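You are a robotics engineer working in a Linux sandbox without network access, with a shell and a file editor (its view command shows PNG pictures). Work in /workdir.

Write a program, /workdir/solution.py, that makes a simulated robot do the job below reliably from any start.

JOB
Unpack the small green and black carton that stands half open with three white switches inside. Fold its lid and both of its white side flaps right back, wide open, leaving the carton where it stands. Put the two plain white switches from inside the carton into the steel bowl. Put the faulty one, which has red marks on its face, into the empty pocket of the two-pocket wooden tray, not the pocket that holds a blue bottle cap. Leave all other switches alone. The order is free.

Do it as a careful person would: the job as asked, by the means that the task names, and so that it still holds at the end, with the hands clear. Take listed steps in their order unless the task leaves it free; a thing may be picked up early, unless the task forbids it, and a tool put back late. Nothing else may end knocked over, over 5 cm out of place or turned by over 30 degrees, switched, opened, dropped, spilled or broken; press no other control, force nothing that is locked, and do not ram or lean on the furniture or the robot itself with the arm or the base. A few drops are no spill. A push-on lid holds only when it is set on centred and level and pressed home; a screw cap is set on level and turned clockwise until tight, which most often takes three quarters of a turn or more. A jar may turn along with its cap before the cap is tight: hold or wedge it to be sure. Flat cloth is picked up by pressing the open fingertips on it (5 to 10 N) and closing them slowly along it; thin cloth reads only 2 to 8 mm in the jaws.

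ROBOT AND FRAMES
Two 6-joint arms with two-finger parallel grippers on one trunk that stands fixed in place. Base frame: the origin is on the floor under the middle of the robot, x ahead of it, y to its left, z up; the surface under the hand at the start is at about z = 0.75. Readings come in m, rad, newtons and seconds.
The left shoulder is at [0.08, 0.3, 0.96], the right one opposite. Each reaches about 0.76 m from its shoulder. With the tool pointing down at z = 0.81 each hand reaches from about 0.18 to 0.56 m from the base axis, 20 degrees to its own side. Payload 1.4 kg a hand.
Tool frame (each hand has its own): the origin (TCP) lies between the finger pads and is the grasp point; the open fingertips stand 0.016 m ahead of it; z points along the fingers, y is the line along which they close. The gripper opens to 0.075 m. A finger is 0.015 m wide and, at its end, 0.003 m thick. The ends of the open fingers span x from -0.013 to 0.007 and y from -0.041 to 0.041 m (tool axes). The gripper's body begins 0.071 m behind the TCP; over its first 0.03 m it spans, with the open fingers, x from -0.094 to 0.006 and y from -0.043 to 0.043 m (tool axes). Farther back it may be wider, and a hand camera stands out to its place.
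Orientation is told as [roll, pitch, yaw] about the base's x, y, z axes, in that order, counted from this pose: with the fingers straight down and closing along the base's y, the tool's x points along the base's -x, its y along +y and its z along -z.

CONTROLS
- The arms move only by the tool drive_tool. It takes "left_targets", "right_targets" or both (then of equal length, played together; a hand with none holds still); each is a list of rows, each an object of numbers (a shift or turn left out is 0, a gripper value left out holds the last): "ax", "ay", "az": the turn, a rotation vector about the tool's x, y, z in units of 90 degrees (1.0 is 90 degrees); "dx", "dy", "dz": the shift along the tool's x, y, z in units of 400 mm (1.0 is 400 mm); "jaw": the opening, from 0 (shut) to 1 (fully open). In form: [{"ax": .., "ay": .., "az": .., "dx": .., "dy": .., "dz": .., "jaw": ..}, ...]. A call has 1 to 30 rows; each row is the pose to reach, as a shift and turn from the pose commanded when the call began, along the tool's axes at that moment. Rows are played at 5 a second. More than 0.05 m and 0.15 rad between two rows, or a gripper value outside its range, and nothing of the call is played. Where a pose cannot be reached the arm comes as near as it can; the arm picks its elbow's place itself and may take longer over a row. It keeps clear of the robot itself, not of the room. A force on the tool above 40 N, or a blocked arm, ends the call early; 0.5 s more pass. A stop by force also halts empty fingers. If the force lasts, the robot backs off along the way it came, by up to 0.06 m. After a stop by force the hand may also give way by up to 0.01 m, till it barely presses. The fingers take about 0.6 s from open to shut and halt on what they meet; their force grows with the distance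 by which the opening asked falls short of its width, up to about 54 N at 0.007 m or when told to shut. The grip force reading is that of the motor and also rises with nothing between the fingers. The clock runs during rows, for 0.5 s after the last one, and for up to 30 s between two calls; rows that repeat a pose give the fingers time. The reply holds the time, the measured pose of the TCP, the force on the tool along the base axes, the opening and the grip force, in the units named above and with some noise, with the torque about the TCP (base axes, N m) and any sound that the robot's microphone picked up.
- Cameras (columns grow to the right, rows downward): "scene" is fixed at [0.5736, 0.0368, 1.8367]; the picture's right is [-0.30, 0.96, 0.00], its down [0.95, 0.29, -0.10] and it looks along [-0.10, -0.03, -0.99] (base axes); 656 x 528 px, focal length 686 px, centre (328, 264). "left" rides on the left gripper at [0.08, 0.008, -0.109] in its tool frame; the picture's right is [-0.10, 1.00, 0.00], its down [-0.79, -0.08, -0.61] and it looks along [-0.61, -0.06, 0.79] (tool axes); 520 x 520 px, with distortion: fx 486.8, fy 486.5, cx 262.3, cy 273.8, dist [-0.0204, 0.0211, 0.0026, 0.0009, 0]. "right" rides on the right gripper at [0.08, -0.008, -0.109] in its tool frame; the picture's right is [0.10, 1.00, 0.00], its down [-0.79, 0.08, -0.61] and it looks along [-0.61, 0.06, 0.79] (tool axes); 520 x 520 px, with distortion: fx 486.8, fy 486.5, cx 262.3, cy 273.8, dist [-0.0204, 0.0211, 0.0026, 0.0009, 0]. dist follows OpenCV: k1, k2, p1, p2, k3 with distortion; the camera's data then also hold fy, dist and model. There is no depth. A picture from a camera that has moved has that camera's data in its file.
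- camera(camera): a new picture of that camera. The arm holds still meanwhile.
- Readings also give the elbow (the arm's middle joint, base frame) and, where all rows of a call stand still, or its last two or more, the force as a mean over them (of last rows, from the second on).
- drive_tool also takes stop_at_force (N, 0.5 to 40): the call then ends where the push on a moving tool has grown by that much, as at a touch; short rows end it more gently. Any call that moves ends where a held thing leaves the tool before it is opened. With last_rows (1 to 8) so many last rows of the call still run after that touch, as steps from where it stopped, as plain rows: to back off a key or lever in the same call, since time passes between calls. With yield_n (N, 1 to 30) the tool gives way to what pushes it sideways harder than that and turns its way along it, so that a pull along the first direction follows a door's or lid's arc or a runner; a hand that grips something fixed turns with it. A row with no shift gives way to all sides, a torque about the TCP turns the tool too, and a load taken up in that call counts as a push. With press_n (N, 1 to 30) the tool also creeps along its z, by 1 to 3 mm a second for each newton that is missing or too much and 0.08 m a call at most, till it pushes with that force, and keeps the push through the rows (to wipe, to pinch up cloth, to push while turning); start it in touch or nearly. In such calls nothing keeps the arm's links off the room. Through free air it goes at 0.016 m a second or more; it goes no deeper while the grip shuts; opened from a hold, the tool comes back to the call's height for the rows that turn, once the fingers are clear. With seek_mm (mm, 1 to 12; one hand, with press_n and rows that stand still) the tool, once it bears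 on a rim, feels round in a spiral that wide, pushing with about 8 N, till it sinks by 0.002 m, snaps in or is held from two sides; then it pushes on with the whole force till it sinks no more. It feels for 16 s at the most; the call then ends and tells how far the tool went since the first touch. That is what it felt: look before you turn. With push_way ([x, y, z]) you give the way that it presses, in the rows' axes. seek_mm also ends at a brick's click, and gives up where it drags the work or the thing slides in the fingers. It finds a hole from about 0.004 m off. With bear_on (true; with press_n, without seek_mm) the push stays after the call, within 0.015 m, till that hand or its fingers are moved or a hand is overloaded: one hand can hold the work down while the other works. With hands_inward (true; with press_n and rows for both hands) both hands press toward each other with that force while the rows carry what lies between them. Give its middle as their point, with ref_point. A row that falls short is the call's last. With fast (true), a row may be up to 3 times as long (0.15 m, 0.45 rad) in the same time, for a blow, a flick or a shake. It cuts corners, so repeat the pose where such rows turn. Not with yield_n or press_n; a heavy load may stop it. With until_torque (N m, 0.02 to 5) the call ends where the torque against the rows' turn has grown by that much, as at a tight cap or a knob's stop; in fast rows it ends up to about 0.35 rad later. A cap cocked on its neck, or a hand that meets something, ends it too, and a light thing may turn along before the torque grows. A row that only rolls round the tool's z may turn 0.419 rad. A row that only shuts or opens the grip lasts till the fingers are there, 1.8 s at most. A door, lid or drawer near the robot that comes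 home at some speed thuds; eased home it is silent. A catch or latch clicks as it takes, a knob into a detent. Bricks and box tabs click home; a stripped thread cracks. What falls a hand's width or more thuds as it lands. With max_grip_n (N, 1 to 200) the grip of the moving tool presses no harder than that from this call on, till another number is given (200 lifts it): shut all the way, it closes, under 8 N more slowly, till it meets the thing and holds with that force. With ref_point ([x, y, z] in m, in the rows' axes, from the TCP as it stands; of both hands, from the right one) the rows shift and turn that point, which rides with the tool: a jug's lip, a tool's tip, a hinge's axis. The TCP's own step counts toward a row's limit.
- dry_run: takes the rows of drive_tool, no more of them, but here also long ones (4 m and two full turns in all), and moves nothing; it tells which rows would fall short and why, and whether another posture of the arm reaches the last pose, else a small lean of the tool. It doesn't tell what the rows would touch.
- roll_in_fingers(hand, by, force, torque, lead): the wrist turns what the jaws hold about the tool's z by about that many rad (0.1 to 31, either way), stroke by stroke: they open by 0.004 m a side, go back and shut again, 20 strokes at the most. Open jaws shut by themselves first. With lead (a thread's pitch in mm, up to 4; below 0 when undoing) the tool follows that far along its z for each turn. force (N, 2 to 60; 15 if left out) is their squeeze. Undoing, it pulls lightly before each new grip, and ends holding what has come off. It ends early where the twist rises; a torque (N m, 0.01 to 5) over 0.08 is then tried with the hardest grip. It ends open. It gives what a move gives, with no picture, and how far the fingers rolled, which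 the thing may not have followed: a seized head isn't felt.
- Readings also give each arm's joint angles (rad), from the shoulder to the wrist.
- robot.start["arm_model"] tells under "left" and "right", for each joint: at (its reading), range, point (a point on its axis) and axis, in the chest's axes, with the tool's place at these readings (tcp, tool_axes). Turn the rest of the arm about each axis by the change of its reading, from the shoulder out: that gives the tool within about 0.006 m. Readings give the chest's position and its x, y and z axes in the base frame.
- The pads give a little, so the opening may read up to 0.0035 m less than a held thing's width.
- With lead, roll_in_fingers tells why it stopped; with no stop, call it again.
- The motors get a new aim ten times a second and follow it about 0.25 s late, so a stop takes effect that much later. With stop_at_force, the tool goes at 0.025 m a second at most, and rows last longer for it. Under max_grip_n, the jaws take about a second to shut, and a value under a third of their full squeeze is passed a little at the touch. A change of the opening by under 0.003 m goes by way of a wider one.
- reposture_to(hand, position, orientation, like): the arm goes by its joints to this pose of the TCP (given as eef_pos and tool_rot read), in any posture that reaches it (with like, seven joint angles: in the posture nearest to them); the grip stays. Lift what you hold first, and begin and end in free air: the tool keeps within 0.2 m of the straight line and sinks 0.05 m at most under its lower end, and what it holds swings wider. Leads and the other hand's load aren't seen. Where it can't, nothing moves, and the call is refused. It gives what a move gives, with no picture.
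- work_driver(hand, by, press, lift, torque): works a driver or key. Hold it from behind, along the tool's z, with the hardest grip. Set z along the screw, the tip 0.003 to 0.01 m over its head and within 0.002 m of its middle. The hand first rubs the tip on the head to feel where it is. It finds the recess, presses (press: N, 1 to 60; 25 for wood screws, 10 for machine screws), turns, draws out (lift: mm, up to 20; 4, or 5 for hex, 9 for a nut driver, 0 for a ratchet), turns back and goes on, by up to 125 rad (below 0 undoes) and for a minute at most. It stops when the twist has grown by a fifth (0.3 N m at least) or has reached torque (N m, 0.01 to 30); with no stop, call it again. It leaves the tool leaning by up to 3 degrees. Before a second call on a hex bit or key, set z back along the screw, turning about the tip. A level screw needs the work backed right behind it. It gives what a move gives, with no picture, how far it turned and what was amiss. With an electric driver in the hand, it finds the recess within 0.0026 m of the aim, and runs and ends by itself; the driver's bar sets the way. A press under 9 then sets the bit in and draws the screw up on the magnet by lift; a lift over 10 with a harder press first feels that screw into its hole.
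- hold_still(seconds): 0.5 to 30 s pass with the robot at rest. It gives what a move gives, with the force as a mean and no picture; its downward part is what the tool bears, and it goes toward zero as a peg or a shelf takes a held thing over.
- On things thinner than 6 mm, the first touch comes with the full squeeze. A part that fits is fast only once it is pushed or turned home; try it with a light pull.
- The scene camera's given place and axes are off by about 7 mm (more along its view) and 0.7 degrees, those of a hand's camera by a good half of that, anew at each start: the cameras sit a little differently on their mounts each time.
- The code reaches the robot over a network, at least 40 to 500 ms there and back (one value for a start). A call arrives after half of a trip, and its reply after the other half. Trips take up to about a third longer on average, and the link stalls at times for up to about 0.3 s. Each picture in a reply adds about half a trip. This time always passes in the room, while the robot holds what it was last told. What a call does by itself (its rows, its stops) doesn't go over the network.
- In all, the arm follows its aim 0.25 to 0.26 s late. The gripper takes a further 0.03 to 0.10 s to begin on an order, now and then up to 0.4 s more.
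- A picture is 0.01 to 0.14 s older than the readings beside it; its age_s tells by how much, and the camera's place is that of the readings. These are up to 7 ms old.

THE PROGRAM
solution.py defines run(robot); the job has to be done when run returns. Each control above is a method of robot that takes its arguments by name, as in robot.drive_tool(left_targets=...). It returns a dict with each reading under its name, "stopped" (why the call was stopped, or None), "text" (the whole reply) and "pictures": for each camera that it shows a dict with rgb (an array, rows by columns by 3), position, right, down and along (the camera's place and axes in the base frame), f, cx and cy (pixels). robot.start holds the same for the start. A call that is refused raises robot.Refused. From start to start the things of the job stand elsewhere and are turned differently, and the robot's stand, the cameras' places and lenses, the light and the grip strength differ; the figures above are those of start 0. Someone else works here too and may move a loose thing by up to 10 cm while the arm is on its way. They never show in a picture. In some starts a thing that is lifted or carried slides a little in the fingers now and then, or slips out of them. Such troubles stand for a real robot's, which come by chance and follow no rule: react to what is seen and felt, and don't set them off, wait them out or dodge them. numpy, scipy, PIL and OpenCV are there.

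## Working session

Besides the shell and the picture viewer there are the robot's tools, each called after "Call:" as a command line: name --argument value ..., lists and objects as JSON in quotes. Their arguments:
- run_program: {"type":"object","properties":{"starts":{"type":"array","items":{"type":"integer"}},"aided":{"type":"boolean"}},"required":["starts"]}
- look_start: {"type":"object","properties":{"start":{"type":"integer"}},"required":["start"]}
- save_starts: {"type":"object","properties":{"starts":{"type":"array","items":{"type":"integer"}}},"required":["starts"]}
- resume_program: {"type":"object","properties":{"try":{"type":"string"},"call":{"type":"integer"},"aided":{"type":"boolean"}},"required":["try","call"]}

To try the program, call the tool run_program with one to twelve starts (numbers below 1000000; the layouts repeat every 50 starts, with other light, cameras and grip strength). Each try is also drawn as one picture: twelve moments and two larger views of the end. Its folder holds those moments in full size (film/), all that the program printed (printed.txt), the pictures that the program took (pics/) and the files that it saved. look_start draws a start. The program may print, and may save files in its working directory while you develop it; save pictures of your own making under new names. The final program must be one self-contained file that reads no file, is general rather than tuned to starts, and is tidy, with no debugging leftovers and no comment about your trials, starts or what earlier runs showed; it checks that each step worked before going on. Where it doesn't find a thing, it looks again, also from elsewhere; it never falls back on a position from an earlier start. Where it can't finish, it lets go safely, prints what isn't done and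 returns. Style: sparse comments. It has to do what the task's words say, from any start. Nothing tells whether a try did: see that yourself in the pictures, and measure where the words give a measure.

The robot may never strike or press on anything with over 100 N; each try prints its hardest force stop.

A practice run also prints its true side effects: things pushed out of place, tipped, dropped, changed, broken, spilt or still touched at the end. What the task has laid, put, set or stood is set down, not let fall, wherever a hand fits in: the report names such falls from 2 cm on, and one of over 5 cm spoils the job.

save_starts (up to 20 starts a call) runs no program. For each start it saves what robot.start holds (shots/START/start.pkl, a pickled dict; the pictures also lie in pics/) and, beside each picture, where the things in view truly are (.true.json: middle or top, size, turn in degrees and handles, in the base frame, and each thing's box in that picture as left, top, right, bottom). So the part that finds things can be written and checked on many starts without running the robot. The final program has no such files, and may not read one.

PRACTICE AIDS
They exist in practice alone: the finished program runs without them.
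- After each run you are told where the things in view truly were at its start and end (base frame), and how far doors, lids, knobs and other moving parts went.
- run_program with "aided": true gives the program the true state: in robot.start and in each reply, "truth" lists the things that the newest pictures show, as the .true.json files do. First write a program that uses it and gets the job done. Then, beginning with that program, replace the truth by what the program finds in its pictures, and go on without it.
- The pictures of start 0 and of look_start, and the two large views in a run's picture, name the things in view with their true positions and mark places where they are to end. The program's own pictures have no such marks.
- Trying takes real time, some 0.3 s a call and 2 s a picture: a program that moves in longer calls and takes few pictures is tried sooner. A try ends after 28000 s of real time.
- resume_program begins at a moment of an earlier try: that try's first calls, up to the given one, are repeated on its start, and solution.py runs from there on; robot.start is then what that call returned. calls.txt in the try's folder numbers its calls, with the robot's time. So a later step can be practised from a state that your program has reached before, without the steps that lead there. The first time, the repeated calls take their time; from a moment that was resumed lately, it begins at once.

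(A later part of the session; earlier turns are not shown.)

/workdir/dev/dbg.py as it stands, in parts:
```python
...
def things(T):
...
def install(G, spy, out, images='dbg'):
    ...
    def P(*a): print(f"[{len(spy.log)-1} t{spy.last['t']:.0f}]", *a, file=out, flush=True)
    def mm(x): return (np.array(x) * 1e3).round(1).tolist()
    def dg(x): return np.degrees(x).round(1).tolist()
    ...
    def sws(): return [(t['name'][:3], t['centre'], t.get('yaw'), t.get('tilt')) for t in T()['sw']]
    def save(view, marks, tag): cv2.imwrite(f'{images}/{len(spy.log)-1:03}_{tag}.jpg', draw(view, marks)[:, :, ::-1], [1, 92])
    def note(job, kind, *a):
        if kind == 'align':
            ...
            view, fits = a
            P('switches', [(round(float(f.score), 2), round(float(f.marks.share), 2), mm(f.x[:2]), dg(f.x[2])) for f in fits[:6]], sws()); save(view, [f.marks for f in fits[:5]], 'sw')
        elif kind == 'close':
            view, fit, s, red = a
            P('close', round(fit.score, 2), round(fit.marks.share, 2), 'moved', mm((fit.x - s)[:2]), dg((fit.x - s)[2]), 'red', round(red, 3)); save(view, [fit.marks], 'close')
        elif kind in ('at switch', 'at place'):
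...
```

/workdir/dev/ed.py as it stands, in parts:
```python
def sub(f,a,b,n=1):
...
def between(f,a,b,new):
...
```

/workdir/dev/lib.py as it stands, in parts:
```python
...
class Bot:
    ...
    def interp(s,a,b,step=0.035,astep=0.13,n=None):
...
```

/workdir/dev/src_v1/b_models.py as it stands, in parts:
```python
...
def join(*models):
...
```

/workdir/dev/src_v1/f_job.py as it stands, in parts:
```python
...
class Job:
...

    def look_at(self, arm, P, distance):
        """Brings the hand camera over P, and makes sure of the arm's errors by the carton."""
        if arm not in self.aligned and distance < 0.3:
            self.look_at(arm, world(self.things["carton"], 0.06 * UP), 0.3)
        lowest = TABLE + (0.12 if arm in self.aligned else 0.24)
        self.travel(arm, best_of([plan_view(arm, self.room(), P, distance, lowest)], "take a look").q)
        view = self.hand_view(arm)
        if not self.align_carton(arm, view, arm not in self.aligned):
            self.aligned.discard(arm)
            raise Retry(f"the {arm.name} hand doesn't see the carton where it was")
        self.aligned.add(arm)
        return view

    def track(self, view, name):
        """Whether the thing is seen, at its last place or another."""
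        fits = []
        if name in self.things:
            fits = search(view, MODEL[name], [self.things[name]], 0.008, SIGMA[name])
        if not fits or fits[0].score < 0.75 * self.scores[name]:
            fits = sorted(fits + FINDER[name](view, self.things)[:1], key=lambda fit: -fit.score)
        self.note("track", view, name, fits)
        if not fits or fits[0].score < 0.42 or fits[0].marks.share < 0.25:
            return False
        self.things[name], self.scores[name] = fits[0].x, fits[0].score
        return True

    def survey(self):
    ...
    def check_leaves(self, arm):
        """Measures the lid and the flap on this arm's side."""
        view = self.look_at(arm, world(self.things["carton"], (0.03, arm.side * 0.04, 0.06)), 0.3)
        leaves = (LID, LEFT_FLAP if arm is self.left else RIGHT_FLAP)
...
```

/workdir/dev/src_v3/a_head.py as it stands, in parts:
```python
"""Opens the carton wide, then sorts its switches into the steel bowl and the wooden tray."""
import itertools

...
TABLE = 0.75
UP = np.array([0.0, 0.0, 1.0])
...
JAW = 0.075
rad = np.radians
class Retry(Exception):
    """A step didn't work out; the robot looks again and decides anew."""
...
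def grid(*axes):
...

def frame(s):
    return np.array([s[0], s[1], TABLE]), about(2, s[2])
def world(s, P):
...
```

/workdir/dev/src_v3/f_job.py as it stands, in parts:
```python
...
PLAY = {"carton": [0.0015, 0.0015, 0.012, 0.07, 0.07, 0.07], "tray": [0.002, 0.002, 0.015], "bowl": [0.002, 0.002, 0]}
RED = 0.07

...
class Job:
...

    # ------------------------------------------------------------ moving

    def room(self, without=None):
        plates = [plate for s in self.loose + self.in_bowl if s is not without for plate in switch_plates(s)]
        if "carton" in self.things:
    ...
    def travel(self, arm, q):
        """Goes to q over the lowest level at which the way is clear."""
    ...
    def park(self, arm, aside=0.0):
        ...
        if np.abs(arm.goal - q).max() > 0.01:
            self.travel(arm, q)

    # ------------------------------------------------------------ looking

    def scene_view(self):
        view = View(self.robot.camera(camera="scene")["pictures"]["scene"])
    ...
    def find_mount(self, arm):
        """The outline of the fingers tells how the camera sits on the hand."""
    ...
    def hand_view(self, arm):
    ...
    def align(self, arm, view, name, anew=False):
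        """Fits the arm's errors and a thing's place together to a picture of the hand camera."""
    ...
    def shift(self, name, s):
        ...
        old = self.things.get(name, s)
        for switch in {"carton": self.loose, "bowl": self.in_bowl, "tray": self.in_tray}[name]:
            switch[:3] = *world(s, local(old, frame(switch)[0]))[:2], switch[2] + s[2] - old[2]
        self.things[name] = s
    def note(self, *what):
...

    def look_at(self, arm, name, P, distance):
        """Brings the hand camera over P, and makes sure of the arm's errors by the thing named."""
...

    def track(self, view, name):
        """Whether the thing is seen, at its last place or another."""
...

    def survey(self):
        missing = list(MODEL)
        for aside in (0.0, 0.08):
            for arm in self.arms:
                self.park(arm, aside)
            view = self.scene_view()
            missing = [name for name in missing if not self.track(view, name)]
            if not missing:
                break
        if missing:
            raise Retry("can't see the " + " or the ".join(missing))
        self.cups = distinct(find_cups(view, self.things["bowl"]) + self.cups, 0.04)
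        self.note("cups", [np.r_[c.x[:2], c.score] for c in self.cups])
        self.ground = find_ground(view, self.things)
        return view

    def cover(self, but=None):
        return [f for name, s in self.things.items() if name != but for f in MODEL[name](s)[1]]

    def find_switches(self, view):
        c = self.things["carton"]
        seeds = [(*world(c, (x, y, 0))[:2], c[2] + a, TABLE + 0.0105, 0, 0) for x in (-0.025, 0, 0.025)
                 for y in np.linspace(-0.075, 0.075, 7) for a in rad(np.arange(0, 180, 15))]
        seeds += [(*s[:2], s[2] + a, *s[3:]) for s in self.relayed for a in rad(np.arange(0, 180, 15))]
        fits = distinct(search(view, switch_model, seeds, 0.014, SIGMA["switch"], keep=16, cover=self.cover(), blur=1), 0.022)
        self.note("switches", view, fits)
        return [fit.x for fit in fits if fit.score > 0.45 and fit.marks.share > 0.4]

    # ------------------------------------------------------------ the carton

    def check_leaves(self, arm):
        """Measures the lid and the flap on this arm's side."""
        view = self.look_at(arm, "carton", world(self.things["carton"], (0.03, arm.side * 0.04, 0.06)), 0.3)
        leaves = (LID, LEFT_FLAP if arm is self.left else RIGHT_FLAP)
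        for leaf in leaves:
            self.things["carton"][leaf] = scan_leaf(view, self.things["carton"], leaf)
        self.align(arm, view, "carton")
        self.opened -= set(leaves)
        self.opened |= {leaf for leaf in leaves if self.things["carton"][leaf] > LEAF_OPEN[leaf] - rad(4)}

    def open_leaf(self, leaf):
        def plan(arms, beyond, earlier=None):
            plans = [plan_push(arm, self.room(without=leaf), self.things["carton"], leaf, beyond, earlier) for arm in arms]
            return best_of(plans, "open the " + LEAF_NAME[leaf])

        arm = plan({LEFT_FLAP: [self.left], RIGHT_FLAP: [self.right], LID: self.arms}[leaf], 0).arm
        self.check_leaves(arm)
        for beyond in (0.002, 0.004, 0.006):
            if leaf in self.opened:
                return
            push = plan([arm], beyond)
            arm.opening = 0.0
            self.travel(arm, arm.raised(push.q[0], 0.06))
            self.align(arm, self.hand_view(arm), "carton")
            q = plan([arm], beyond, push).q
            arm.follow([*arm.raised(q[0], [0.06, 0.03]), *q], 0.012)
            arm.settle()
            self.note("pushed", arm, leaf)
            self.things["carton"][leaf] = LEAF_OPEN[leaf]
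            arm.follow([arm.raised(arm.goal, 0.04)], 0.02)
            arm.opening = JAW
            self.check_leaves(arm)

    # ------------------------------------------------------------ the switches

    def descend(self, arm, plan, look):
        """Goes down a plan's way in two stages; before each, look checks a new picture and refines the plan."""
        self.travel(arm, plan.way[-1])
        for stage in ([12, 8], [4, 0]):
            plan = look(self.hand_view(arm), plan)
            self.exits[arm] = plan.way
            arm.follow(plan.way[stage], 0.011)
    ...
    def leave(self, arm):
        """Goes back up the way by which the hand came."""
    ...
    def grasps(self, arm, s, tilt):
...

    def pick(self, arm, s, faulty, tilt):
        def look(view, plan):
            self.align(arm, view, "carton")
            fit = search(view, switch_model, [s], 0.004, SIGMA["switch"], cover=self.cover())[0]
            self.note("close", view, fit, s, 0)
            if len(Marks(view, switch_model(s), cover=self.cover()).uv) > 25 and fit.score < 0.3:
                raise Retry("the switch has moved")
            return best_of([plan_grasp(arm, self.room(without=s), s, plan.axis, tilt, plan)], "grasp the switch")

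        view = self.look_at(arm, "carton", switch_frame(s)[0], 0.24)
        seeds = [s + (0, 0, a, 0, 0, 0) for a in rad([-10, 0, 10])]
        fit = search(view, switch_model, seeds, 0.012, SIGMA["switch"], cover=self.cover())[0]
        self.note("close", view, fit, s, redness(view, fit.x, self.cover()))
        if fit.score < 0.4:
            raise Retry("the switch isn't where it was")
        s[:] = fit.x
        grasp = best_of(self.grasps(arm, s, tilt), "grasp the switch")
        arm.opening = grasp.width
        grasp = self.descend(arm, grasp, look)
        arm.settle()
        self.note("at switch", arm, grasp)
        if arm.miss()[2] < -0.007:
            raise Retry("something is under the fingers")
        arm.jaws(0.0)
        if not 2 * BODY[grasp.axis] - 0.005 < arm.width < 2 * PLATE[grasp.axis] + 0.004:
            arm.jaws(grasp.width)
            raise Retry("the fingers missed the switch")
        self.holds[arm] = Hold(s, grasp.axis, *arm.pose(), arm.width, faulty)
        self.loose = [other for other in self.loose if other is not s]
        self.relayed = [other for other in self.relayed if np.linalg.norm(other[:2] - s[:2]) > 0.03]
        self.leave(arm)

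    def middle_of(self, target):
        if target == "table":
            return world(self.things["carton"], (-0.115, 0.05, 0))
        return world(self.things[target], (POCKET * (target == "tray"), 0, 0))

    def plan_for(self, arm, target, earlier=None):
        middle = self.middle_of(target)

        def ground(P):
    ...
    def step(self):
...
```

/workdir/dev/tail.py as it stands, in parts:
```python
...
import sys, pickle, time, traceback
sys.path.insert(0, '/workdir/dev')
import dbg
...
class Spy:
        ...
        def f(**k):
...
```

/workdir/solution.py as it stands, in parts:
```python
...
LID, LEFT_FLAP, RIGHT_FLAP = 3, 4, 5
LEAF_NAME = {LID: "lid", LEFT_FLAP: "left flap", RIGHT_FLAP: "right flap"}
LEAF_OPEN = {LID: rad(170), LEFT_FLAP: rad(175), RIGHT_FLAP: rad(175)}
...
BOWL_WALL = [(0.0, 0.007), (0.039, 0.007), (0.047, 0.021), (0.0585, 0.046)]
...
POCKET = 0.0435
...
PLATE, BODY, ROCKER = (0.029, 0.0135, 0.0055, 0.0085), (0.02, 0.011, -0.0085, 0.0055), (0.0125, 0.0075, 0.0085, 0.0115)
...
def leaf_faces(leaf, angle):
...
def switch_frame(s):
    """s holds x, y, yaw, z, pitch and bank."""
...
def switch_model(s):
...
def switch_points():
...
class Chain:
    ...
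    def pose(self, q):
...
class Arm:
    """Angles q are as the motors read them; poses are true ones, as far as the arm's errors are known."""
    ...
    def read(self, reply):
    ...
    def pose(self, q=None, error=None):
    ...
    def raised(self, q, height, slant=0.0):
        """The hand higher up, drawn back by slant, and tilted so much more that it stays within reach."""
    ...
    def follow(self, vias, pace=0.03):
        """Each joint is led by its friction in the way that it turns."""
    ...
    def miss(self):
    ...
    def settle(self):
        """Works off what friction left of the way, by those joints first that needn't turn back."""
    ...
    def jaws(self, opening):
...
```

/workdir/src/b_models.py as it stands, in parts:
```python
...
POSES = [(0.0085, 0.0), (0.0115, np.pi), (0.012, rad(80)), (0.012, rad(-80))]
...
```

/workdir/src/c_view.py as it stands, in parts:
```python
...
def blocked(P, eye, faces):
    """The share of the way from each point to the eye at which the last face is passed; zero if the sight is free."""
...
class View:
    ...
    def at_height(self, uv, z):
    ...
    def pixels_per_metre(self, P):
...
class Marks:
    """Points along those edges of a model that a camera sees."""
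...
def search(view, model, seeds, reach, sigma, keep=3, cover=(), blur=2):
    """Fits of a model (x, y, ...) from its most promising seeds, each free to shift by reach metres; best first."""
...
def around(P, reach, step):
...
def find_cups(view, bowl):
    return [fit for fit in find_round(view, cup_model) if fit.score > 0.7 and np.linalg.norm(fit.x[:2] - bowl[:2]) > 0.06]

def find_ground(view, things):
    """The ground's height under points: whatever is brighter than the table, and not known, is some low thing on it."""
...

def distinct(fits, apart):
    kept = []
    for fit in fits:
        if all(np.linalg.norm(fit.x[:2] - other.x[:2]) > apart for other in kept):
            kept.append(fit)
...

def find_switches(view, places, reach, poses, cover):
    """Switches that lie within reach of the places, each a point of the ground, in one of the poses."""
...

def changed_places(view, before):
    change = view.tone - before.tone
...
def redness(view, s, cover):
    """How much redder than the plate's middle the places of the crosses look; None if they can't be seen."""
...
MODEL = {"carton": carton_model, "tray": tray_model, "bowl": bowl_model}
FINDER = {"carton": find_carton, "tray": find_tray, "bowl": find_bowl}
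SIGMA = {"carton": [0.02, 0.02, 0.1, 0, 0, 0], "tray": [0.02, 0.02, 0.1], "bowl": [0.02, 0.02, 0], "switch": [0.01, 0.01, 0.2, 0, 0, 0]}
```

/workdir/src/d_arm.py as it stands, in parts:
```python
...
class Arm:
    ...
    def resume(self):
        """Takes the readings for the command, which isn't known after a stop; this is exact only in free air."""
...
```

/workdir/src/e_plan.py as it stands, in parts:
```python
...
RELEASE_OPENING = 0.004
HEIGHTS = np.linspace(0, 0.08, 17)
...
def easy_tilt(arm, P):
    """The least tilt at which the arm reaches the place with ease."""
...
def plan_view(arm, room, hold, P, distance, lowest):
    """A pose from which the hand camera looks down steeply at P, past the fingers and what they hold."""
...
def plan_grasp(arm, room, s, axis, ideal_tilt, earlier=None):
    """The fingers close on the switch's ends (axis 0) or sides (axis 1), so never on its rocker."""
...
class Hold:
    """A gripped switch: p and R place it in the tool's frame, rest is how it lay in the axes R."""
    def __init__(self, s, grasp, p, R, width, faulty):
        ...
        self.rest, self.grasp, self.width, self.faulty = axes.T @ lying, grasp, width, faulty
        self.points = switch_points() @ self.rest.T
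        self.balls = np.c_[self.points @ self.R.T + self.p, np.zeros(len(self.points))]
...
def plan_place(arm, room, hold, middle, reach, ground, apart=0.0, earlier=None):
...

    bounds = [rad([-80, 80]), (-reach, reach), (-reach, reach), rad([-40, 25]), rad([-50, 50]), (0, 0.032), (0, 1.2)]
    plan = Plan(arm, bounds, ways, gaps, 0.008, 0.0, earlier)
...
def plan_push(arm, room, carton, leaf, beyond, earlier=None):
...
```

```bash
cd /workdir && cat > /tmp/edit2.py <<'E'
import sys; sys.path.insert(0,'/workdir/dev')
from ed import *
between('c_view.py','def find_switches(view','def changed_places','''def find_switches(view, places, yaws, reach, tumbled, cover):
    """Switches on the ground near the places, best first; only tumbled ones may lie other than flat and face up."""
    near = view.pixels_per_metre(places[0]) > 1000
    sigma = SIGMA["tumbled" if tumbled and near else "switch"]
    fits = []
    for height, bank in POSES if tumbled else POSES[:1]:
        seeds = [(x, y, yaw, z + height, 0, bank) for x, y, z in places for yaw in yaws]
        fits += search(view, switch_model, seeds, reach, sigma, keep=16, cover=cover, blur=2 if near else 1)
    return distinct(sorted((fit for fit in fits if fit.marks.share > 0.3), key=lambda fit: -fit.score), 0.022)


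''')
sub('c_view.py','''SIGMA = {"carton": [0.02, 0.02, 0.1, 0, 0, 0], "tray": [0.02, 0.02, 0.1], "bowl": [0.02, 0.02, 0], "switch": [0.01, 0.01, 0.2, 0, 0, 0]}''',
'''SIGMA = {"carton": [0.02, 0.02, 0.1, 0, 0, 0], "tray": [0.02, 0.02, 0.1], "bowl": [0.02, 0.02, 0],
         "switch": [0.01, 0.01, 0.2, 0, 0, 0], "tumbled": [0.01, 0.01, 0.2, 0.004, 0.15, 0.15]}''')
sub('c_view.py','np.linalg.norm(fit.x[:2] - other.x[:2]) > apart for other in kept','apart(fit.x, other.x) > least for other in kept')
sub('c_view.py','def distinct(fits, apart):','def distinct(fits, least):')
sub('c_view.py','np.linalg.norm(fit.x[:2] - bowl[:2]) > 0.06','apart(fit.x, bowl) > 0.06')
sub('a_head.py','def frame(s):','''def apart(a, b):
    return np.hypot(a[0] - b[0], a[1] - b[1])


def frame(s):''')
sub('e_plan.py','apart','spare',0)
sub('e_plan.py','with spare, so that a second one fits beside it.','spare aside of it leaves room for a second one.')
sub('e_plan.py','(0, 0.032)','(0, 0.04)')
sub('e_plan.py','''        self.points = switch_points()''','''        self.tries = 0
        self.points = switch_points()''')

between('f_job.py','RED = 0.07','    # ------------------------------------------------------------ moving','''WANTED = {"bowl": 2, "tray": 1}


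def best_of(plans, what):
    plans = [plan for plan in plans if plan.safe]
    if not plans:
        raise Retry(f"no safe way to {what}")
    return min(plans, key=lambda plan: plan.cost)


class Job:
    def __init__(self, robot):
        self.robot, self.rng = robot, np.random.default_rng(0)
        self.left, self.right = self.arms = Arm(robot, "left"), Arm(robot, "right")
        self.hand_for = {"bowl": self.left, "tray": self.right}
        self.things, self.scores, self.cups = {}, {}, []
        self.ground = lambda P: TABLE
        self.loose, self.done, self.verdicts = [], {"bowl": [], "tray": []}, []
        self.opened, self.aligned = set(), set()
        self.holds, self.exits = {}, {}
        self.scene = self.first_scene = None
        self.tumbled = False

    def switches(self):
        return self.loose + self.done["bowl"] + self.done["tray"]

    def missing(self):
        return sum(n - len(self.done[target]) for target, n in WANTED.items())

    def nearest(self, P):
        return min(self.things, key=lambda name: apart(self.things[name], P) - 0.1 * (name == "carton"))

    def middle_of(self, target):
        if target == "table":
            return world(self.things["carton"], (-0.115, 0.05, 0))
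        return world(self.things[target], (POCKET * (target == "tray"), 0, 0))

    def lies_in(self, s, target):
        return apart(s, self.middle_of(target)) < 0.045 and s[3] < TABLE + 0.05

''')
sub('f_job.py','for s in self.loose + self.in_bowl if s is not without','for s in self.switches() if s is not without')
sub('f_job.py','''            self.travel(arm, q)

    # ---''','''            self.travel(arm, q)
        if not arm.in_step:
            arm.resume()

    # ---''')
sub('f_job.py','''        for switch in {"carton": self.loose, "bowl": self.in_bowl, "tray": self.in_tray}[name]:
            switch[:3] =''','''        for switch in self.switches():
            if self.nearest(switch) == name:
                switch[:3] =''')
between('f_job.py','    def look_at(self','    def track(','''    def look_at(self, arm, P, distance):
        """Brings the hand camera over P, and makes sure of the arm's errors by the thing nearest to it."""
        self.park(self.left if arm is self.right else self.right)
        name = self.nearest(P) if "carton" in self.things else None
        if name and arm not in self.aligned and (name != "carton" or distance < 0.3):
            self.look_at(arm, world(self.things["carton"], 0.06 * UP), 0.3)
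        lowest = TABLE + (0.12 if arm in self.aligned else 0.24)
        self.travel(arm, best_of([plan_view(arm, self.room(), self.holds.get(arm), P, distance, lowest)], "take a look").q)
        view = self.hand_view(arm)
        if name:
            self.align(arm, view, name, arm not in self.aligned)
        return view

    def views(self):
        """Pictures from ever more places: of the scene with the arms out of the way, then from the hands."""
        for aside in (0.0, 0.08):
            for arm in self.arms:
                self.park(arm, aside)
            self.scene = self.scene_view()
            yield self.scene
        for arm in self.arms:
            for y in (0.0, 0.25):
                with contextlib.suppress(Retry):
                    yield self.look_at(arm, np.array([0.58, arm.side * y, TABLE]), 0.36)

''')
between('f_job.py','    def survey(self):','    # ------------------------------------------------------------ the carton','''    def survey(self):
        unseen = list(MODEL)
        for view in self.views():
            unseen = [name for name in unseen if not self.track(view, name)]
            if not unseen:
                break
        else:
            raise Retry("can't see the " + " or the ".join(unseen))
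        self.cups = distinct(find_cups(self.scene, self.things["bowl"]) + self.cups, 0.04)
        self.note("cups", [np.r_[c.x[:2], c.score] for c in self.cups])
        self.ground = find_ground(self.scene, self.things)

    def cover(self, but=None):
        return [f for name, s in self.things.items() if name != but for f in MODEL[name](s)[1]]

    def spot_switches(self, view, places, reach):
        """Sets the list of loose switches to those seen at the places, or on a leaf in front of them."""
        c, eye, places = self.things["carton"], view.pose[0], np.array(places)
        leaves = [world(c, leaf_faces(leaf, c[leaf])[0]) for leaf in LEAF_NAME]
        places += blocked(places, eye, leaves)[:, None] * (eye - places)
        fits = find_switches(view, places, c[2] + rad(np.arange(0, 180, 15)), reach, self.tumbled, self.cover())
        self.note("switches", view, fits)
        done = self.done["bowl"] + self.done["tray"]
        self.loose = [fit.x for fit in fits if fit.score > 0.6 and all(apart(fit.x, s) > 0.02 for s in done)][:self.missing()]

    def locate_switches(self):
        """Looks in the usual places, then wherever the scene has changed, then from elsewhere."""
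        self.first_scene = self.first_scene or self.scene
        usual = [*world(self.things["carton"], grid([-0.025, 0, 0.025], np.linspace(-0.075, 0.075, 7), [0.002]).T), self.middle_of("table")]
        if not self.tumbled:
            self.spot_switches(self.scene, usual, 0.014)
            if len(self.loose) == self.missing():
                return self.scene
        self.tumbled = True
        for view in self.views():
            if view is self.scene:
                self.spot_switches(view, usual + changed_places(view, self.first_scene), 0.014)
            else:
                self.spot_switches(view, [(*xy, TABLE) for xy in around(view.at_height(view.c, TABLE), 0.18, 0.06)], 0.03)
            if self.loose:
                return view
        raise Retry("can't see a switch")

    def recognise(self, arm, s, tumbled):
        """Takes a close look at a switch and corrects its pose, unless it is hidden from there."""
        centre = switch_frame(s)[0]
        view = self.look_at(arm, centre, 0.24)
        if Marks(view, switch_model(s), cover=self.cover()).share > 0.4:
            fits = find_switches(view, [centre - POSES[0][0] * UP], s[2] + rad([-15, 0, 15]), 0.015, tumbled, self.cover())
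            fits = [fit for fit in fits if fit.score > 0.45 and apart(fit.x, s) < 0.025]
            self.note("close", view, fits, s, fits and redness(view, fits[0].x, self.cover()))
            if not fits:
                return None
            s[:] = fits[0].x
        return view

''')
sub('f_job.py','self.look_at(arm, "carton", world(self.things["carton"], (0.03','self.look_at(arm, world(self.things["carton"], (0.03')
between('f_job.py','    def open_leaf(self','    # ------------------------------------------------------------ the switches','''    def open_leaf(self, leaf):
        def plan(arms, beyond, earlier=None):
            plans = [plan_push(arm, self.room(without=leaf), self.things["carton"], leaf, beyond, earlier) for arm in arms]
            return best_of(plans, "open the " + LEAF_NAME[leaf])

        arm = self.left if leaf == LEFT_FLAP else self.right
        if leaf == LID and leaf not in self.opened:
            arm = plan(self.arms, 0).arm
        self.check_leaves(arm)
        for beyond in (0.002, 0.004, 0.006):
            if leaf in self.opened:
                break
            push = plan([arm], beyond)
            arm.opening = 0.0
            self.travel(arm, arm.raised(push.q[0], 0.06))
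            self.align(arm, self.hand_view(arm), "carton")
            q = plan([arm], beyond, push).q
            arm.follow([*arm.raised(q[0], [0.06, 0.03]), *q], 0.012)
            arm.settle()
            self.note("pushed", arm, leaf)
            self.things["carton"][leaf] = LEAF_OPEN[leaf]
            arm.follow([arm.raised(arm.goal, 0.04)], 0.02)
            arm.opening = JAW
            self.check_leaves(arm)
        return leaf in self.opened

    def open_carton(self):
        for leaf in (LEFT_FLAP, RIGHT_FLAP, LID):
            self.persist(3, self.open_leaf, leaf)

''')
between('f_job.py','    def pick(self',None,'''    def pick(self, arm, s, faulty, tilt):
        def look(view, plan):
            self.align(arm, view, self.nearest(s))
            fit = search(view, switch_model, [s], 0.004, SIGMA["switch"], cover=self.cover())[0]
            self.note("close", view, [fit], s, 0)
            if len(Marks(view, switch_model(s), cover=self.cover()).uv) > 25 and (fit.score < 0.3 or apart(fit.x, s) > 0.004):
                raise Retry("the switch has moved")
            return best_of([plan_grasp(arm, self.room(without=s), s, plan.axis, tilt, plan)], "grasp the switch")

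        view = self.recognise(arm, s, self.tumbled)
        if not view:
            raise Retry("the switch isn't where it was")
        red = redness(view, s, self.cover())
        if red is not None and (red > 0.1) != faulty:
            self.verdicts.insert(0, (s.copy(), -1 if faulty else 1))
            raise Retry("this is the other kind of switch")
        grasp = best_of(self.grasps(arm, s, tilt), "grasp the switch")
        arm.opening = grasp.width
        grasp = self.descend(arm, grasp, look)
        arm.settle()
        self.note("at switch", arm, grasp)
        if arm.miss()[2] < -0.007:
            raise Retry("something is under the fingers")
        arm.jaws(0.0)
        if not 2 * BODY[grasp.axis] - 0.005 < arm.width < 2 * PLATE[grasp.axis] + 0.004:
            arm.jaws(grasp.width)
            raise Retry("the fingers missed the switch")
        self.holds[arm] = Hold(s, grasp, *arm.pose(), arm.width, faulty)
        self.loose = [other for other in self.loose if other is not s]
        self.leave(arm)

    def plan_for(self, arm, target, earlier=None):
        middle, hold = self.middle_of(target), self.holds[arm]

        def ground(P):
            if target == "bowl":
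                return TABLE + np.interp(np.linalg.norm((P - middle)[..., :2], axis=-1), *np.transpose(BOWL_WALL), right=0.1)
            return np.full(P.shape[:-1], TABLE + 0.005 * (target == "tray"))

        spare = 0.019 if target == "bowl" and not self.done["bowl"] and hold.grasp.axis == 1 else 0.0
        return plan_place(arm, self.room(), hold, middle, 0.028 if target == "bowl" else 0.01, ground, spare, earlier)

    def check_hold(self, arm):
        if not self.holds[arm].fits(arm.width):
            raise Retry("the switch has left the fingers")

    def let_go(self, arm):
        arm.jaws(self.holds.pop(arm).width + 2 * RELEASE_OPENING)
        self.leave(arm)
        arm.opening = JAW

    def put(self, arm):
        """Sets the held switch down where it belongs or, if this hand can't, on the table for another grasp."""
        def look(view, plan):
            self.check_hold(arm)
            self.align(arm, view, self.nearest(self.middle_of(target)))
            return best_of([self.plan_for(arm, target, plan)], "put the switch down")

        hold, place = self.holds[arm], None
        target = "tray" if hold.faulty else "bowl"
        self.check_hold(arm)
        if arm is self.hand_for[target]:
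            self.look_at(arm, self.middle_of(target) + 0.04 * UP, 0.26)
            place = self.plan_for(arm, target)
        if not (place and place.safe):
            target, place = "table", best_of([self.plan_for(arm, "table")], "put the switch down")
        place = self.descend(arm, place, look)
        self.check_hold(arm)
        self.align(arm, self.hand_view(arm), self.nearest(self.middle_of(target)))
        self.note("at place", arm, place)
        short = -arm.miss()[2]
        if short > 0.006:
            hold.tries += 1
            if place.fall + short > min(0.01 + 0.01 * hold.tries, 0.045):
                raise Retry(f"something is in the way at the {target}")
            arm.follow([place.way[min(round(short / HEIGHTS[1]), 8)]], 0.01)
        self.done.get(target, self.loose).append(place.lie)
        self.let_go(arm)
        if target != "table" and not (self.recognise(arm, place.lie, True) and self.lies_in(place.lie, target)):
            self.done[target].pop()
            raise Retry(f"can't see the switch in the {target}")

    def next_switch(self):
        """The faulty switch goes first, so that all later ones are plain, however they lie."""
        def hint(s):
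            red = next((verdict for seen, verdict in self.verdicts if apart(seen, s) < 0.015), redness(view, s, self.cover()))
            return 0.03 if red is None else red

        view = self.locate_switches()
        s = max(self.loose, key=hint)
        self.note("red", [hint(s) for s in self.loose])
        faulty = not self.done["tray"] and (hint(s) >= 0.03 or len(self.loose) == self.missing())
        target = "tray" if faulty else "bowl"
        arm = self.hand_for[target]
        tilt = np.clip(easy_tilt(arm, self.things[target]), rad(27), rad(48))
        plans = [(plan, s) for s in ([s] if faulty else self.loose) for plan in self.grasps(arm, s, tilt)]
        plan, s = min(plans, key=lambda pair: pair[0].cost)
        if plan.cost > 15 or plan.gap < 0.004:
            if self.lies_in(s, target):
                self.loose = [other for other in self.loose if other is not s]
                return self.done[target].append(s)
            other = self.left if arm is self.right else self.right
            if not self.lies_in(s, "table") and any(grasp.cost < plan.cost for grasp in self.grasps(other, s, rad(35))):
                arm, tilt = other, rad(35)
        self.pick(arm, s, faulty, tilt)

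    def unpack(self):
        if self.missing() and not self.holds:
            self.next_switch()
        for arm in list(self.holds):
            self.put(arm)
        return not self.missing()

    def put_back(self):
        for arm, hold in list(self.holds.items()):
            self.travel(arm, hold.grasp.way[-1])
            self.exits[arm] = hold.grasp.way
            arm.follow(hold.grasp.way[::-4], 0.011)
            self.let_go(arm)
        return True

    # ------------------------------------------------------------ the whole

    def recover(self):
        for arm in self.arms:
            if arm in self.holds and not self.holds[arm].fits(arm.width):
                del self.holds[arm]
                self.tumbled = True
            if arm in self.exits:
                self.leave(arm)
            if arm not in self.holds:
                arm.opening = JAW

    def persist(self, tries, step, *args, survey=True):
        """Repeats a step, each time after a new look at the scene, till it tells that it is done."""
        for _ in range(tries):
            try:
                self.recover()
                if survey:
                    self.survey()
                if step(*args):
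                    return
            except Retry as trouble:
                print("Looking again:", trouble)

    def withdraw(self):
        self.put_back()
        for arm in self.arms:
            self.park(arm)
        return True

    def run(self):
        for arm in self.arms:
            with contextlib.suppress(Retry):
                self.find_mount(arm)
        self.open_carton()
        self.persist(16, self.unpack)
        self.persist(3, self.withdraw, survey=False)
        self.open_carton()
        self.persist(3, self.withdraw, survey=False)
        undone = [f"the {name} isn't wide open" for leaf, name in LEAF_NAME.items() if leaf not in self.opened]
        undone += [f"the {target} holds {len(self.done[target])} of {n} switches" for target, n in WANTED.items() if len(self.done[target]) < n]
        print("Not done: " + "; ".join(undone) if undone else "Done.")


def run(robot):
    Job(robot).run()
''')
sub('a_head.py','import itertools','import contextlib\nimport itertools')
s=open('/workdir/dev/dbg.py').read()
s=s.replace('''            view, fit, s, red = a
            P('close', round(fit.score, 2), round(fit.marks.share, 2), 'moved', mm((fit.x - s)[:2]), dg((fit.x - s)[2]), 'red', round(red, 3)); save(view, [fit.marks], 'close')''',
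'''            view, fits, s, red = a
            for fit in fits[:1]: P('close', round(fit.score, 2), round(fit.marks.share, 2), 'moved', mm((fit.x - s)[[0, 1, 3]]), dg((fit.x - s)[2]), dg(fit.x[4:]), 'red', red and round(red, 3))
            if not fits: P('close NONE')
            save(view, [f.marks for f in fits[:1]], 'close')''')
s=s.replace("mm(f.x[:2]), dg(f.x[2])) for f in fits[:6]], sws())","mm(f.x[[0, 1, 3]]), dg(f.x[[2, 5]])) for f in fits[:5]], sws())")
open('/workdir/dev/dbg.py','w').write(s)
E
python3 /tmp/edit2.py && dev/build.sh dev/tail.py; grep -n "in_bowl\|in_tray\|relayed\|troubles" src/*.py; python3 -m pyflakes solution.py 2>&1 | head
```

```text
1479 solution.py
python3.13: No module named pyflakes
```

Call:
run_program --starts '[108,209,253,279]' --aided true

```text
start 108: the program ran to its end; ended at 374 s after 133 calls; force stops 0; side effects: none; picture: runs/018_start108/film.png
truly, at the start (base frame, m): small pale green carton lid middle [0.683, -0.02, 0.885], turned to 86.1 degrees (shut 0.0, open 170.0); small pale green carton left flap middle [0.634, 0.065, 0.842], turned to 64.9 degrees (shut 0.0, open 175.0); small pale green carton right flap middle [0.634, -0.105, 0.842], turned to 64.9 degrees (shut 0.0, open 175.0); red-crossed returned switch middle [0.627, -0.02, 0.76], turned 180.0 degrees; divided wooden tray near part top [0.631, -0.28, 0.755], turned -180.0 degrees; piano switch middle [0.627, 0.03, 0.76], turned 180.0 degrees; steel bowl middle [0.779, 0.209, 0.773], turned 59.0 degrees; piano switch middle [0.627, -0.07, 0.76], turned 180.0 degrees; plastic cup middle [0.507, 0.21, 0.788], turned -180.0 degrees; blue bottle cap middle [0.539, -0.28, 0.763], turned -180.0 degrees; divided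 wooden tray middle [0.587, -0.28, 0.777], turned -180.0 degrees; kitchen scale middle [0.567, 0.44, 0.759], turned 180.0 degrees; yellow duster middle [0.625, -0.454, 0.757], its own corners [[0.731, -0.378, 0.751], [0.51, -0.36, 0.753], [0.519, -0.536, 0.751], [0.703, -0.554, 0.751]], 67% lying open; piano switch rocker middle [0.627, -0.07, 0.771], turned to 0.0 degrees (shut 0.0, open 10.0); piano switch rocker middle [0.627, 0.03, 0.771], turned to 0.0 degrees (shut 0.0, open 10.0); small pale green carton middle [0.627, -0.02, 0.782], turned -90.0 degrees
truly, at the end (base frame, m): small pale green carton lid middle [0.759, -0.021, 0.831], turned to 168.7 degrees (shut 0.0, open 170.0); small pale green carton left flap middle [0.636, 0.111, 0.817], turned to 173.2 degrees (shut 0.0, open 175.0); small pale green carton right flap middle [0.634, -0.151, 0.817], turned to 172.4 degrees (shut 0.0, open 175.0); red-crossed returned switch middle [0.631, -0.284, 0.763], turned -179.0 degrees; divided wooden tray near part top [0.631, -0.28, 0.755], turned -180.0 degrees; piano switch middle [0.777, 0.198, 0.765], turned 158.0 degrees; steel bowl middle [0.775, 0.213, 0.773], turned 62.0 degrees; piano switch middle [0.776, 0.233, 0.765], turned 175.0 degrees; plastic cup middle [0.507, 0.21, 0.788], turned -180.0 degrees; blue bottle cap middle [0.539, -0.28, 0.763], turned -180.0 degrees; kitchen scale middle [0.567, 0.44, 0.759], turned 180.0 degrees; divided wooden tray middle [0.587, -0.28, 0.777], turned -180.0 degrees; yellow duster middle [0.625, -0.454, 0.757], its own corners [[0.731, -0.378, 0.751], [0.51, -0.36, 0.753], [0.519, -0.536, 0.751], [0.703, -0.554, 0.751]], 67% lying open; piano switch rocker middle [0.631, -0.284, 0.774], turned to 0.0 degrees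 (shut 0.0, open 10.0)
truly, parts that move: small pale green carton lid turns from 0 (shut) to 170 (open) degrees: 86.1 at the start, 86.1 to 168.7 on the way, 168.7 at the end; small pale green carton left flap turns from 0 (shut) to 175 (open) degrees: 64.9 at the start, 64.9 to 173.2 on the way, 173.2 at the end; small pale green carton right flap turns from 0 (shut) to 175 (open) degrees: 64.9 at the start, 64.9 to 172.4 on the way, 172.4 at the end; piano switch rocker turns from 0 (shut) to 10 (open) degrees: 0 at the start, 0 to 0 on the way, 0 at the end; piano switch rocker turns from 0 (shut) to 10 (open) degrees: 0 at the start, 0 to 0 on the way, 0 at the end; piano switch rocker turns from 0 (shut) to 10 (open) degrees: 0 at the start, 0 to 0 on the way, 0 at the end; piano switch rocker turns from 0 (shut) to 10 (open) degrees: 0 at the start, 0 to 0 on the way, 0 at the end; piano switch rocker turns from 0 (shut) to 10 (open) degrees: 0 at the start, 0 to 0 on the way, -0 at the end
Looking again: something is in the way at the bowl
Done.
cpu 56

start 209: the program ran to its end; ended at 285 s after 119 calls; force stops 0; side effects: none; picture: runs/018_start209/film.png
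truly, at the start (base frame, m): small pale green carton lid middle [0.621, -0.02, 0.885], turned to 86.1 degrees (shut 0.0, open 170.0); small pale green carton left flap middle [0.572, 0.065, 0.842], turned to 64.9 degrees (shut 0.0, open 175.0); small pale green carton right flap middle [0.572, -0.105, 0.842], turned to 64.9 degrees (shut 0.0, open 175.0); red-crossed returned switch middle [0.565, -0.02, 0.76], turned 180.0 degrees; divided wooden tray near part top [0.569, -0.28, 0.755], turned -180.0 degrees; piano switch middle [0.565, 0.03, 0.76], turned 180.0 degrees; steel bowl middle [0.66, 0.163, 0.773], turned -88.0 degrees; piano switch middle [0.565, -0.07, 0.76], turned 180.0 degrees; blue bottle cap middle [0.477, -0.28, 0.763], turned -180.0 degrees; plastic cup middle [0.445, 0.21, 0.788], turned -180.0 degrees; divided wooden tray middle [0.525, -0.28, 0.777], turned -180.0 degrees; kitchen scale middle [0.505, 0.44, 0.759], turned 180.0 degrees; kitchen scale tare button middle [0.45, 0.526, 0.769], slid to -0.0 (shut 0.0, open 0.002); yellow duster middle [0.575, -0.454, 0.757], its own corners [[0.681, -0.378, 0.751], [0.46, -0.36, 0.753], [0.469, -0.536, 0.751], [0.653, -0.554, 0.751]], 67% lying open; piano switch rocker middle [0.565, -0.07, 0.771], turned to 0.0 degrees (shut 0.0, open 10.0); piano switch rocker middle [0.565, 0.03, 0.771], turned to 0.0 degrees (shut 0.0, open 10.0)
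truly, at the end (base frame, m): small pale green carton lid middle [0.696, -0.02, 0.829], turned to 170.0 degrees (shut 0.0, open 170.0); small pale green carton left flap middle [0.572, 0.111, 0.816], turned to 175.0 degrees (shut 0.0, open 175.0); small pale green carton right flap middle [0.572, -0.151, 0.816], turned to 175.0 degrees (shut 0.0, open 175.0); red-crossed returned switch middle [0.572, -0.28, 0.763], turned -179.0 degrees; divided wooden tray near part top [0.569, -0.28, 0.755], turned -180.0 degrees; piano switch middle [0.66, 0.145, 0.765], turned 174.0 degrees; steel bowl middle [0.66, 0.163, 0.773], turned -88.0 degrees; piano switch middle [0.664, 0.184, 0.765], turned 166.0 degrees; kitchen scale tare button middle [0.45, 0.526, 0.769], slid to -0.0 (shut 0.0, open 0.002); blue bottle cap middle [0.477, -0.28, 0.763], turned -180.0 degrees; plastic cup middle [0.445, 0.21, 0.788], turned -180.0 degrees; kitchen scale middle [0.505, 0.44, 0.759], turned 180.0 degrees; divided wooden tray middle [0.525, -0.28, 0.777], turned -180.0 degrees; yellow duster middle [0.575, -0.454, 0.757], its own corners [[0.681, -0.378, 0.751], [0.46, -0.36, 0.753], [0.469, -0.536, 0.751], [0.653, -0.554, 0.751]], 67% lying open; piano switch rocker middle [0.572, -0.28, 0.774], turned to 0.0 degrees (shut 0.0, open 10.0)
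truly, parts that move: small pale green carton lid turns from 0 (shut) to 170 (open) degrees: 86.1 at the start, 86.1 to 170 on the way, 170 at the end; small pale green carton left flap turns from 0 (shut) to 175 (open) degrees: 64.9 at the start, 64.9 to 175 on the way, 175 at the end; small pale green carton right flap turns from 0 (shut) to 175 (open) degrees: 64.9 at the start, 64.9 to 175 on the way, 175 at the end; kitchen scale tare button slides from 0 (shut) to 2 (open) mm: -0 at the start, -0 to -0 on the way, -0 at the end; piano switch rocker turns from 0 (shut) to 10 (open) degrees: 0 at the start, 0 to 0 on the way, -0 at the end; piano switch rocker turns from 0 (shut) to 10 (open) degrees: 0 at the start, 0 to 0 on the way, 0 at the end; piano switch rocker turns from 0 (shut) to 10 (open) degrees: 0 at the start, 0 to 0 on the way, 0 at the end; piano switch rocker turns from 0 (shut) to 10 (open) degrees: 0 at the start, 0 to 0 on the way, 0 at the end
Done.
cpu 55

start 253: the program ran to its end; ended at 451 s after 162 calls; force stops 0; side effects: none; picture: runs/018_start253/film.png
truly, at the start (base frame, m): small pale green carton lid middle [0.683, -0.07, 0.885], turned to 86.1 degrees (shut 0.0, open 170.0); small pale green carton left flap middle [0.634, 0.015, 0.842], turned to 64.9 degrees (shut 0.0, open 175.0); small pale green carton right flap middle [0.634, -0.155, 0.842], turned to 64.9 degrees (shut 0.0, open 175.0); red-crossed returned switch middle [0.627, -0.07, 0.76], turned 180.0 degrees; divided wooden tray near part top [0.631, -0.33, 0.755], turned -180.0 degrees; piano switch middle [0.627, -0.02, 0.76], turned 180.0 degrees; steel bowl middle [0.66, 0.174, 0.773], turned 94.0 degrees; piano switch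 middle [0.627, -0.12, 0.76], turned 180.0 degrees; blue bottle cap middle [0.539, -0.33, 0.763], turned -180.0 degrees; plastic cup middle [0.507, 0.16, 0.788], turned -180.0 degrees; divided wooden tray middle [0.587, -0.33, 0.777], turned -180.0 degrees; kitchen scale middle [0.567, 0.39, 0.759], turned 180.0 degrees; piano switch rocker middle [0.627, -0.12, 0.771], turned to 0.0 degrees (shut 0.0, open 10.0); yellow duster middle [0.625, -0.504, 0.757], its own corners [[0.731, -0.428, 0.751], [0.51, -0.41, 0.753], [0.519, -0.586, 0.751], [0.703, -0.604, 0.751]], 67% lying open; small pale green carton middle [0.627, -0.07, 0.782], turned -90.0 degrees; piano switch rocker middle [0.627, -0.07, 0.771], turned to 0.0 degrees (shut 0.0, open 10.0)
truly, at the end (base frame, m): small pale green carton lid middle [0.758, -0.07, 0.829], turned to 170.0 degrees (shut 0.0, open 170.0); small pale green carton left flap middle [0.634, 0.061, 0.816], turned to 174.8 degrees (shut 0.0, open 175.0); small pale green carton right flap middle [0.634, -0.201, 0.816], turned to 173.5 degrees (shut 0.0, open 175.0); red-crossed returned switch middle [0.635, -0.332, 0.763], turned 179.0 degrees; divided wooden tray near part top [0.631, -0.33, 0.755], turned 180.0 degrees; piano switch middle [0.665, 0.191, 0.765], turned 160.0 degrees; steel bowl middle [0.66, 0.174, 0.773], turned 94.0 degrees; piano switch middle [0.652, 0.156, 0.765], turned 151.0 degrees; blue bottle cap middle [0.539, -0.33, 0.763], turned 180.0 degrees; kitchen scale middle [0.567, 0.39, 0.759], turned 180.0 degrees; divided wooden tray middle [0.587, -0.33, 0.777], turned 180.0 degrees; plastic cup middle [0.507, 0.16, 0.788], turned -180.0 degrees; piano switch rocker middle [0.635, -0.332, 0.774], turned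 to 0.0 degrees (shut 0.0, open 10.0); yellow duster middle [0.625, -0.504, 0.757], its own corners [[0.731, -0.428, 0.751], [0.51, -0.41, 0.753], [0.519, -0.586, 0.751], [0.703, -0.604, 0.751]], 67% lying open
truly, parts that move: small pale green carton lid turns from 0 (shut) to 170 (open) degrees: 86.1 at the start, 86.1 to 170 on the way, 170 at the end; small pale green carton left flap turns from 0 (shut) to 175 (open) degrees: 64.9 at the start, 64.9 to 174.8 on the way, 174.8 at the end; small pale green carton right flap turns from 0 (shut) to 175 (open) degrees: 64.9 at the start, 64.9 to 173.5 on the way, 173.5 at the end; piano switch rocker turns from 0 (shut) to 10 (open) degrees: 0 at the start, 0 to 0 on the way, 0 at the end; piano switch rocker turns from 0 (shut) to 10 (open) degrees: 0 at the start, 0 to 0 on the way, 0 at the end; piano switch rocker turns from 0 (shut) to 10 (open) degrees: 0 at the start, 0 to 0 on the way, 0 at the end; piano switch rocker turns from 0 (shut) to 10 (open) degrees: 0 at the start, 0 to 0 on the way, 0 at the end; piano switch rocker turns from 0 (shut) to 10 (open) degrees: 0 at the start, 0 to 0 on the way, 0 at the end
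Done.
cpu 66

start 279: the program ran to its end; ended at 356 s after 139 calls; force stops 0; side effects: none; picture: runs/018_start279/film.png
truly, at the start (base frame, m): small pale green carton lid middle [0.668, -0.07, 0.885], turned to 86.1 degrees (shut 0.0, open 170.0); small pale green carton left flap middle [0.619, 0.015, 0.842], turned to 64.9 degrees (shut 0.0, open 175.0); small pale green carton right flap middle [0.619, -0.155, 0.842], turned to 64.9 degrees (shut 0.0, open 175.0); red-crossed returned switch middle [0.612, -0.07, 0.76], turned 180.0 degrees; divided wooden tray near part top [0.616, -0.33, 0.755], turned -180.0 degrees; piano switch middle [0.612, -0.02, 0.76], turned 180.0 degrees; steel bowl middle [0.73, 0.233, 0.773], turned 118.0 degrees; piano switch middle [0.612, -0.12, 0.76], turned 180.0 degrees; blue bottle cap middle [0.524, -0.33, 0.763], turned -180.0 degrees; plastic cup middle [0.492, 0.16, 0.788], turned -180.0 degrees; divided wooden tray middle [0.572, -0.33, 0.777], turned -180.0 degrees; kitchen scale middle [0.552, 0.39, 0.759], turned 180.0 degrees; piano switch rocker middle [0.612, -0.12, 0.771], turned to 0.0 degrees (shut 0.0, open 10.0); yellow duster middle [0.625, -0.504, 0.757], its own corners [[0.731, -0.428, 0.751], [0.51, -0.41, 0.753], [0.519, -0.586, 0.751], [0.703, -0.604, 0.751]], 67% lying open; piano switch rocker middle [0.612, -0.07, 0.771], turned to 0.0 degrees (shut 0.0, open 10.0); small pale green carton middle [0.612, -0.07, 0.782], turned -90.0 degrees
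truly, at the end (base frame, m): small pale green carton lid middle [0.743, -0.07, 0.829], turned to 170.0 degrees (shut 0.0, open 170.0); small pale green carton left flap middle [0.619, 0.061, 0.816], turned to 175.0 degrees (shut 0.0, open 175.0); small pale green carton right flap middle [0.619, -0.201, 0.816], turned to 175.0 degrees (shut 0.0, open 175.0); red-crossed returned switch middle [0.616, -0.33, 0.763], turned 179.0 degrees; divided wooden tray near part top [0.616, -0.33, 0.755], turned -180.0 degrees; piano switch middle [0.728, 0.214, 0.765], turned 172.0 degrees; steel bowl middle [0.73, 0.233, 0.773], turned 118.0 degrees; piano switch middle [0.729, 0.25, 0.765], turned -170.0 degrees; blue bottle cap middle [0.524, -0.33, 0.763], turned -180.0 degrees; kitchen scale middle [0.552, 0.39, 0.759], turned 180.0 degrees; divided wooden tray middle [0.572, -0.33, 0.777], turned -180.0 degrees; plastic cup middle [0.492, 0.16, 0.788], turned -180.0 degrees; piano switch rocker middle [0.616, -0.33, 0.774], turned to 0.0 degrees (shut 0.0, open 10.0); yellow duster middle [0.625, -0.504, 0.757], its own corners [[0.731, -0.428, 0.751], [0.51, -0.41, 0.753], [0.519, -0.586, 0.751], [0.703, -0.604, 0.751]], 67% lying open
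truly, parts that move: small pale green carton lid turns from 0 (shut) to 170 (open) degrees: 86.1 at the start, 86.1 to 170 on the way, 170 at the end; small pale green carton left flap turns from 0 (shut) to 175 (open) degrees: 64.9 at the start, 64.9 to 175 on the way, 175 at the end; small pale green carton right flap turns from 0 (shut) to 175 (open) degrees: 64.9 at the start, 64.9 to 175 on the way, 175 at the end; piano switch rocker turns from 0 (shut) to 10 (open) degrees: 0 at the start, 0 to 0 on the way, 0 at the end; piano switch rocker turns from 0 (shut) to 10 (open) degrees: 0 at the start, 0 to 0 on the way, 0 at the end; piano switch rocker turns from 0 (shut) to 10 (open) degrees: 0 at the start, 0 to 0 on the way, 0 at the end; piano switch rocker turns from 0 (shut) to 10 (open) degrees: -0 at the start, -0 to -0 on the way, -0 at the end; piano switch rocker turns from 0 (shut) to 10 (open) degrees: -0 at the start, -0 to -0 on the way, -0 at the end
Done.
cpu 65
```

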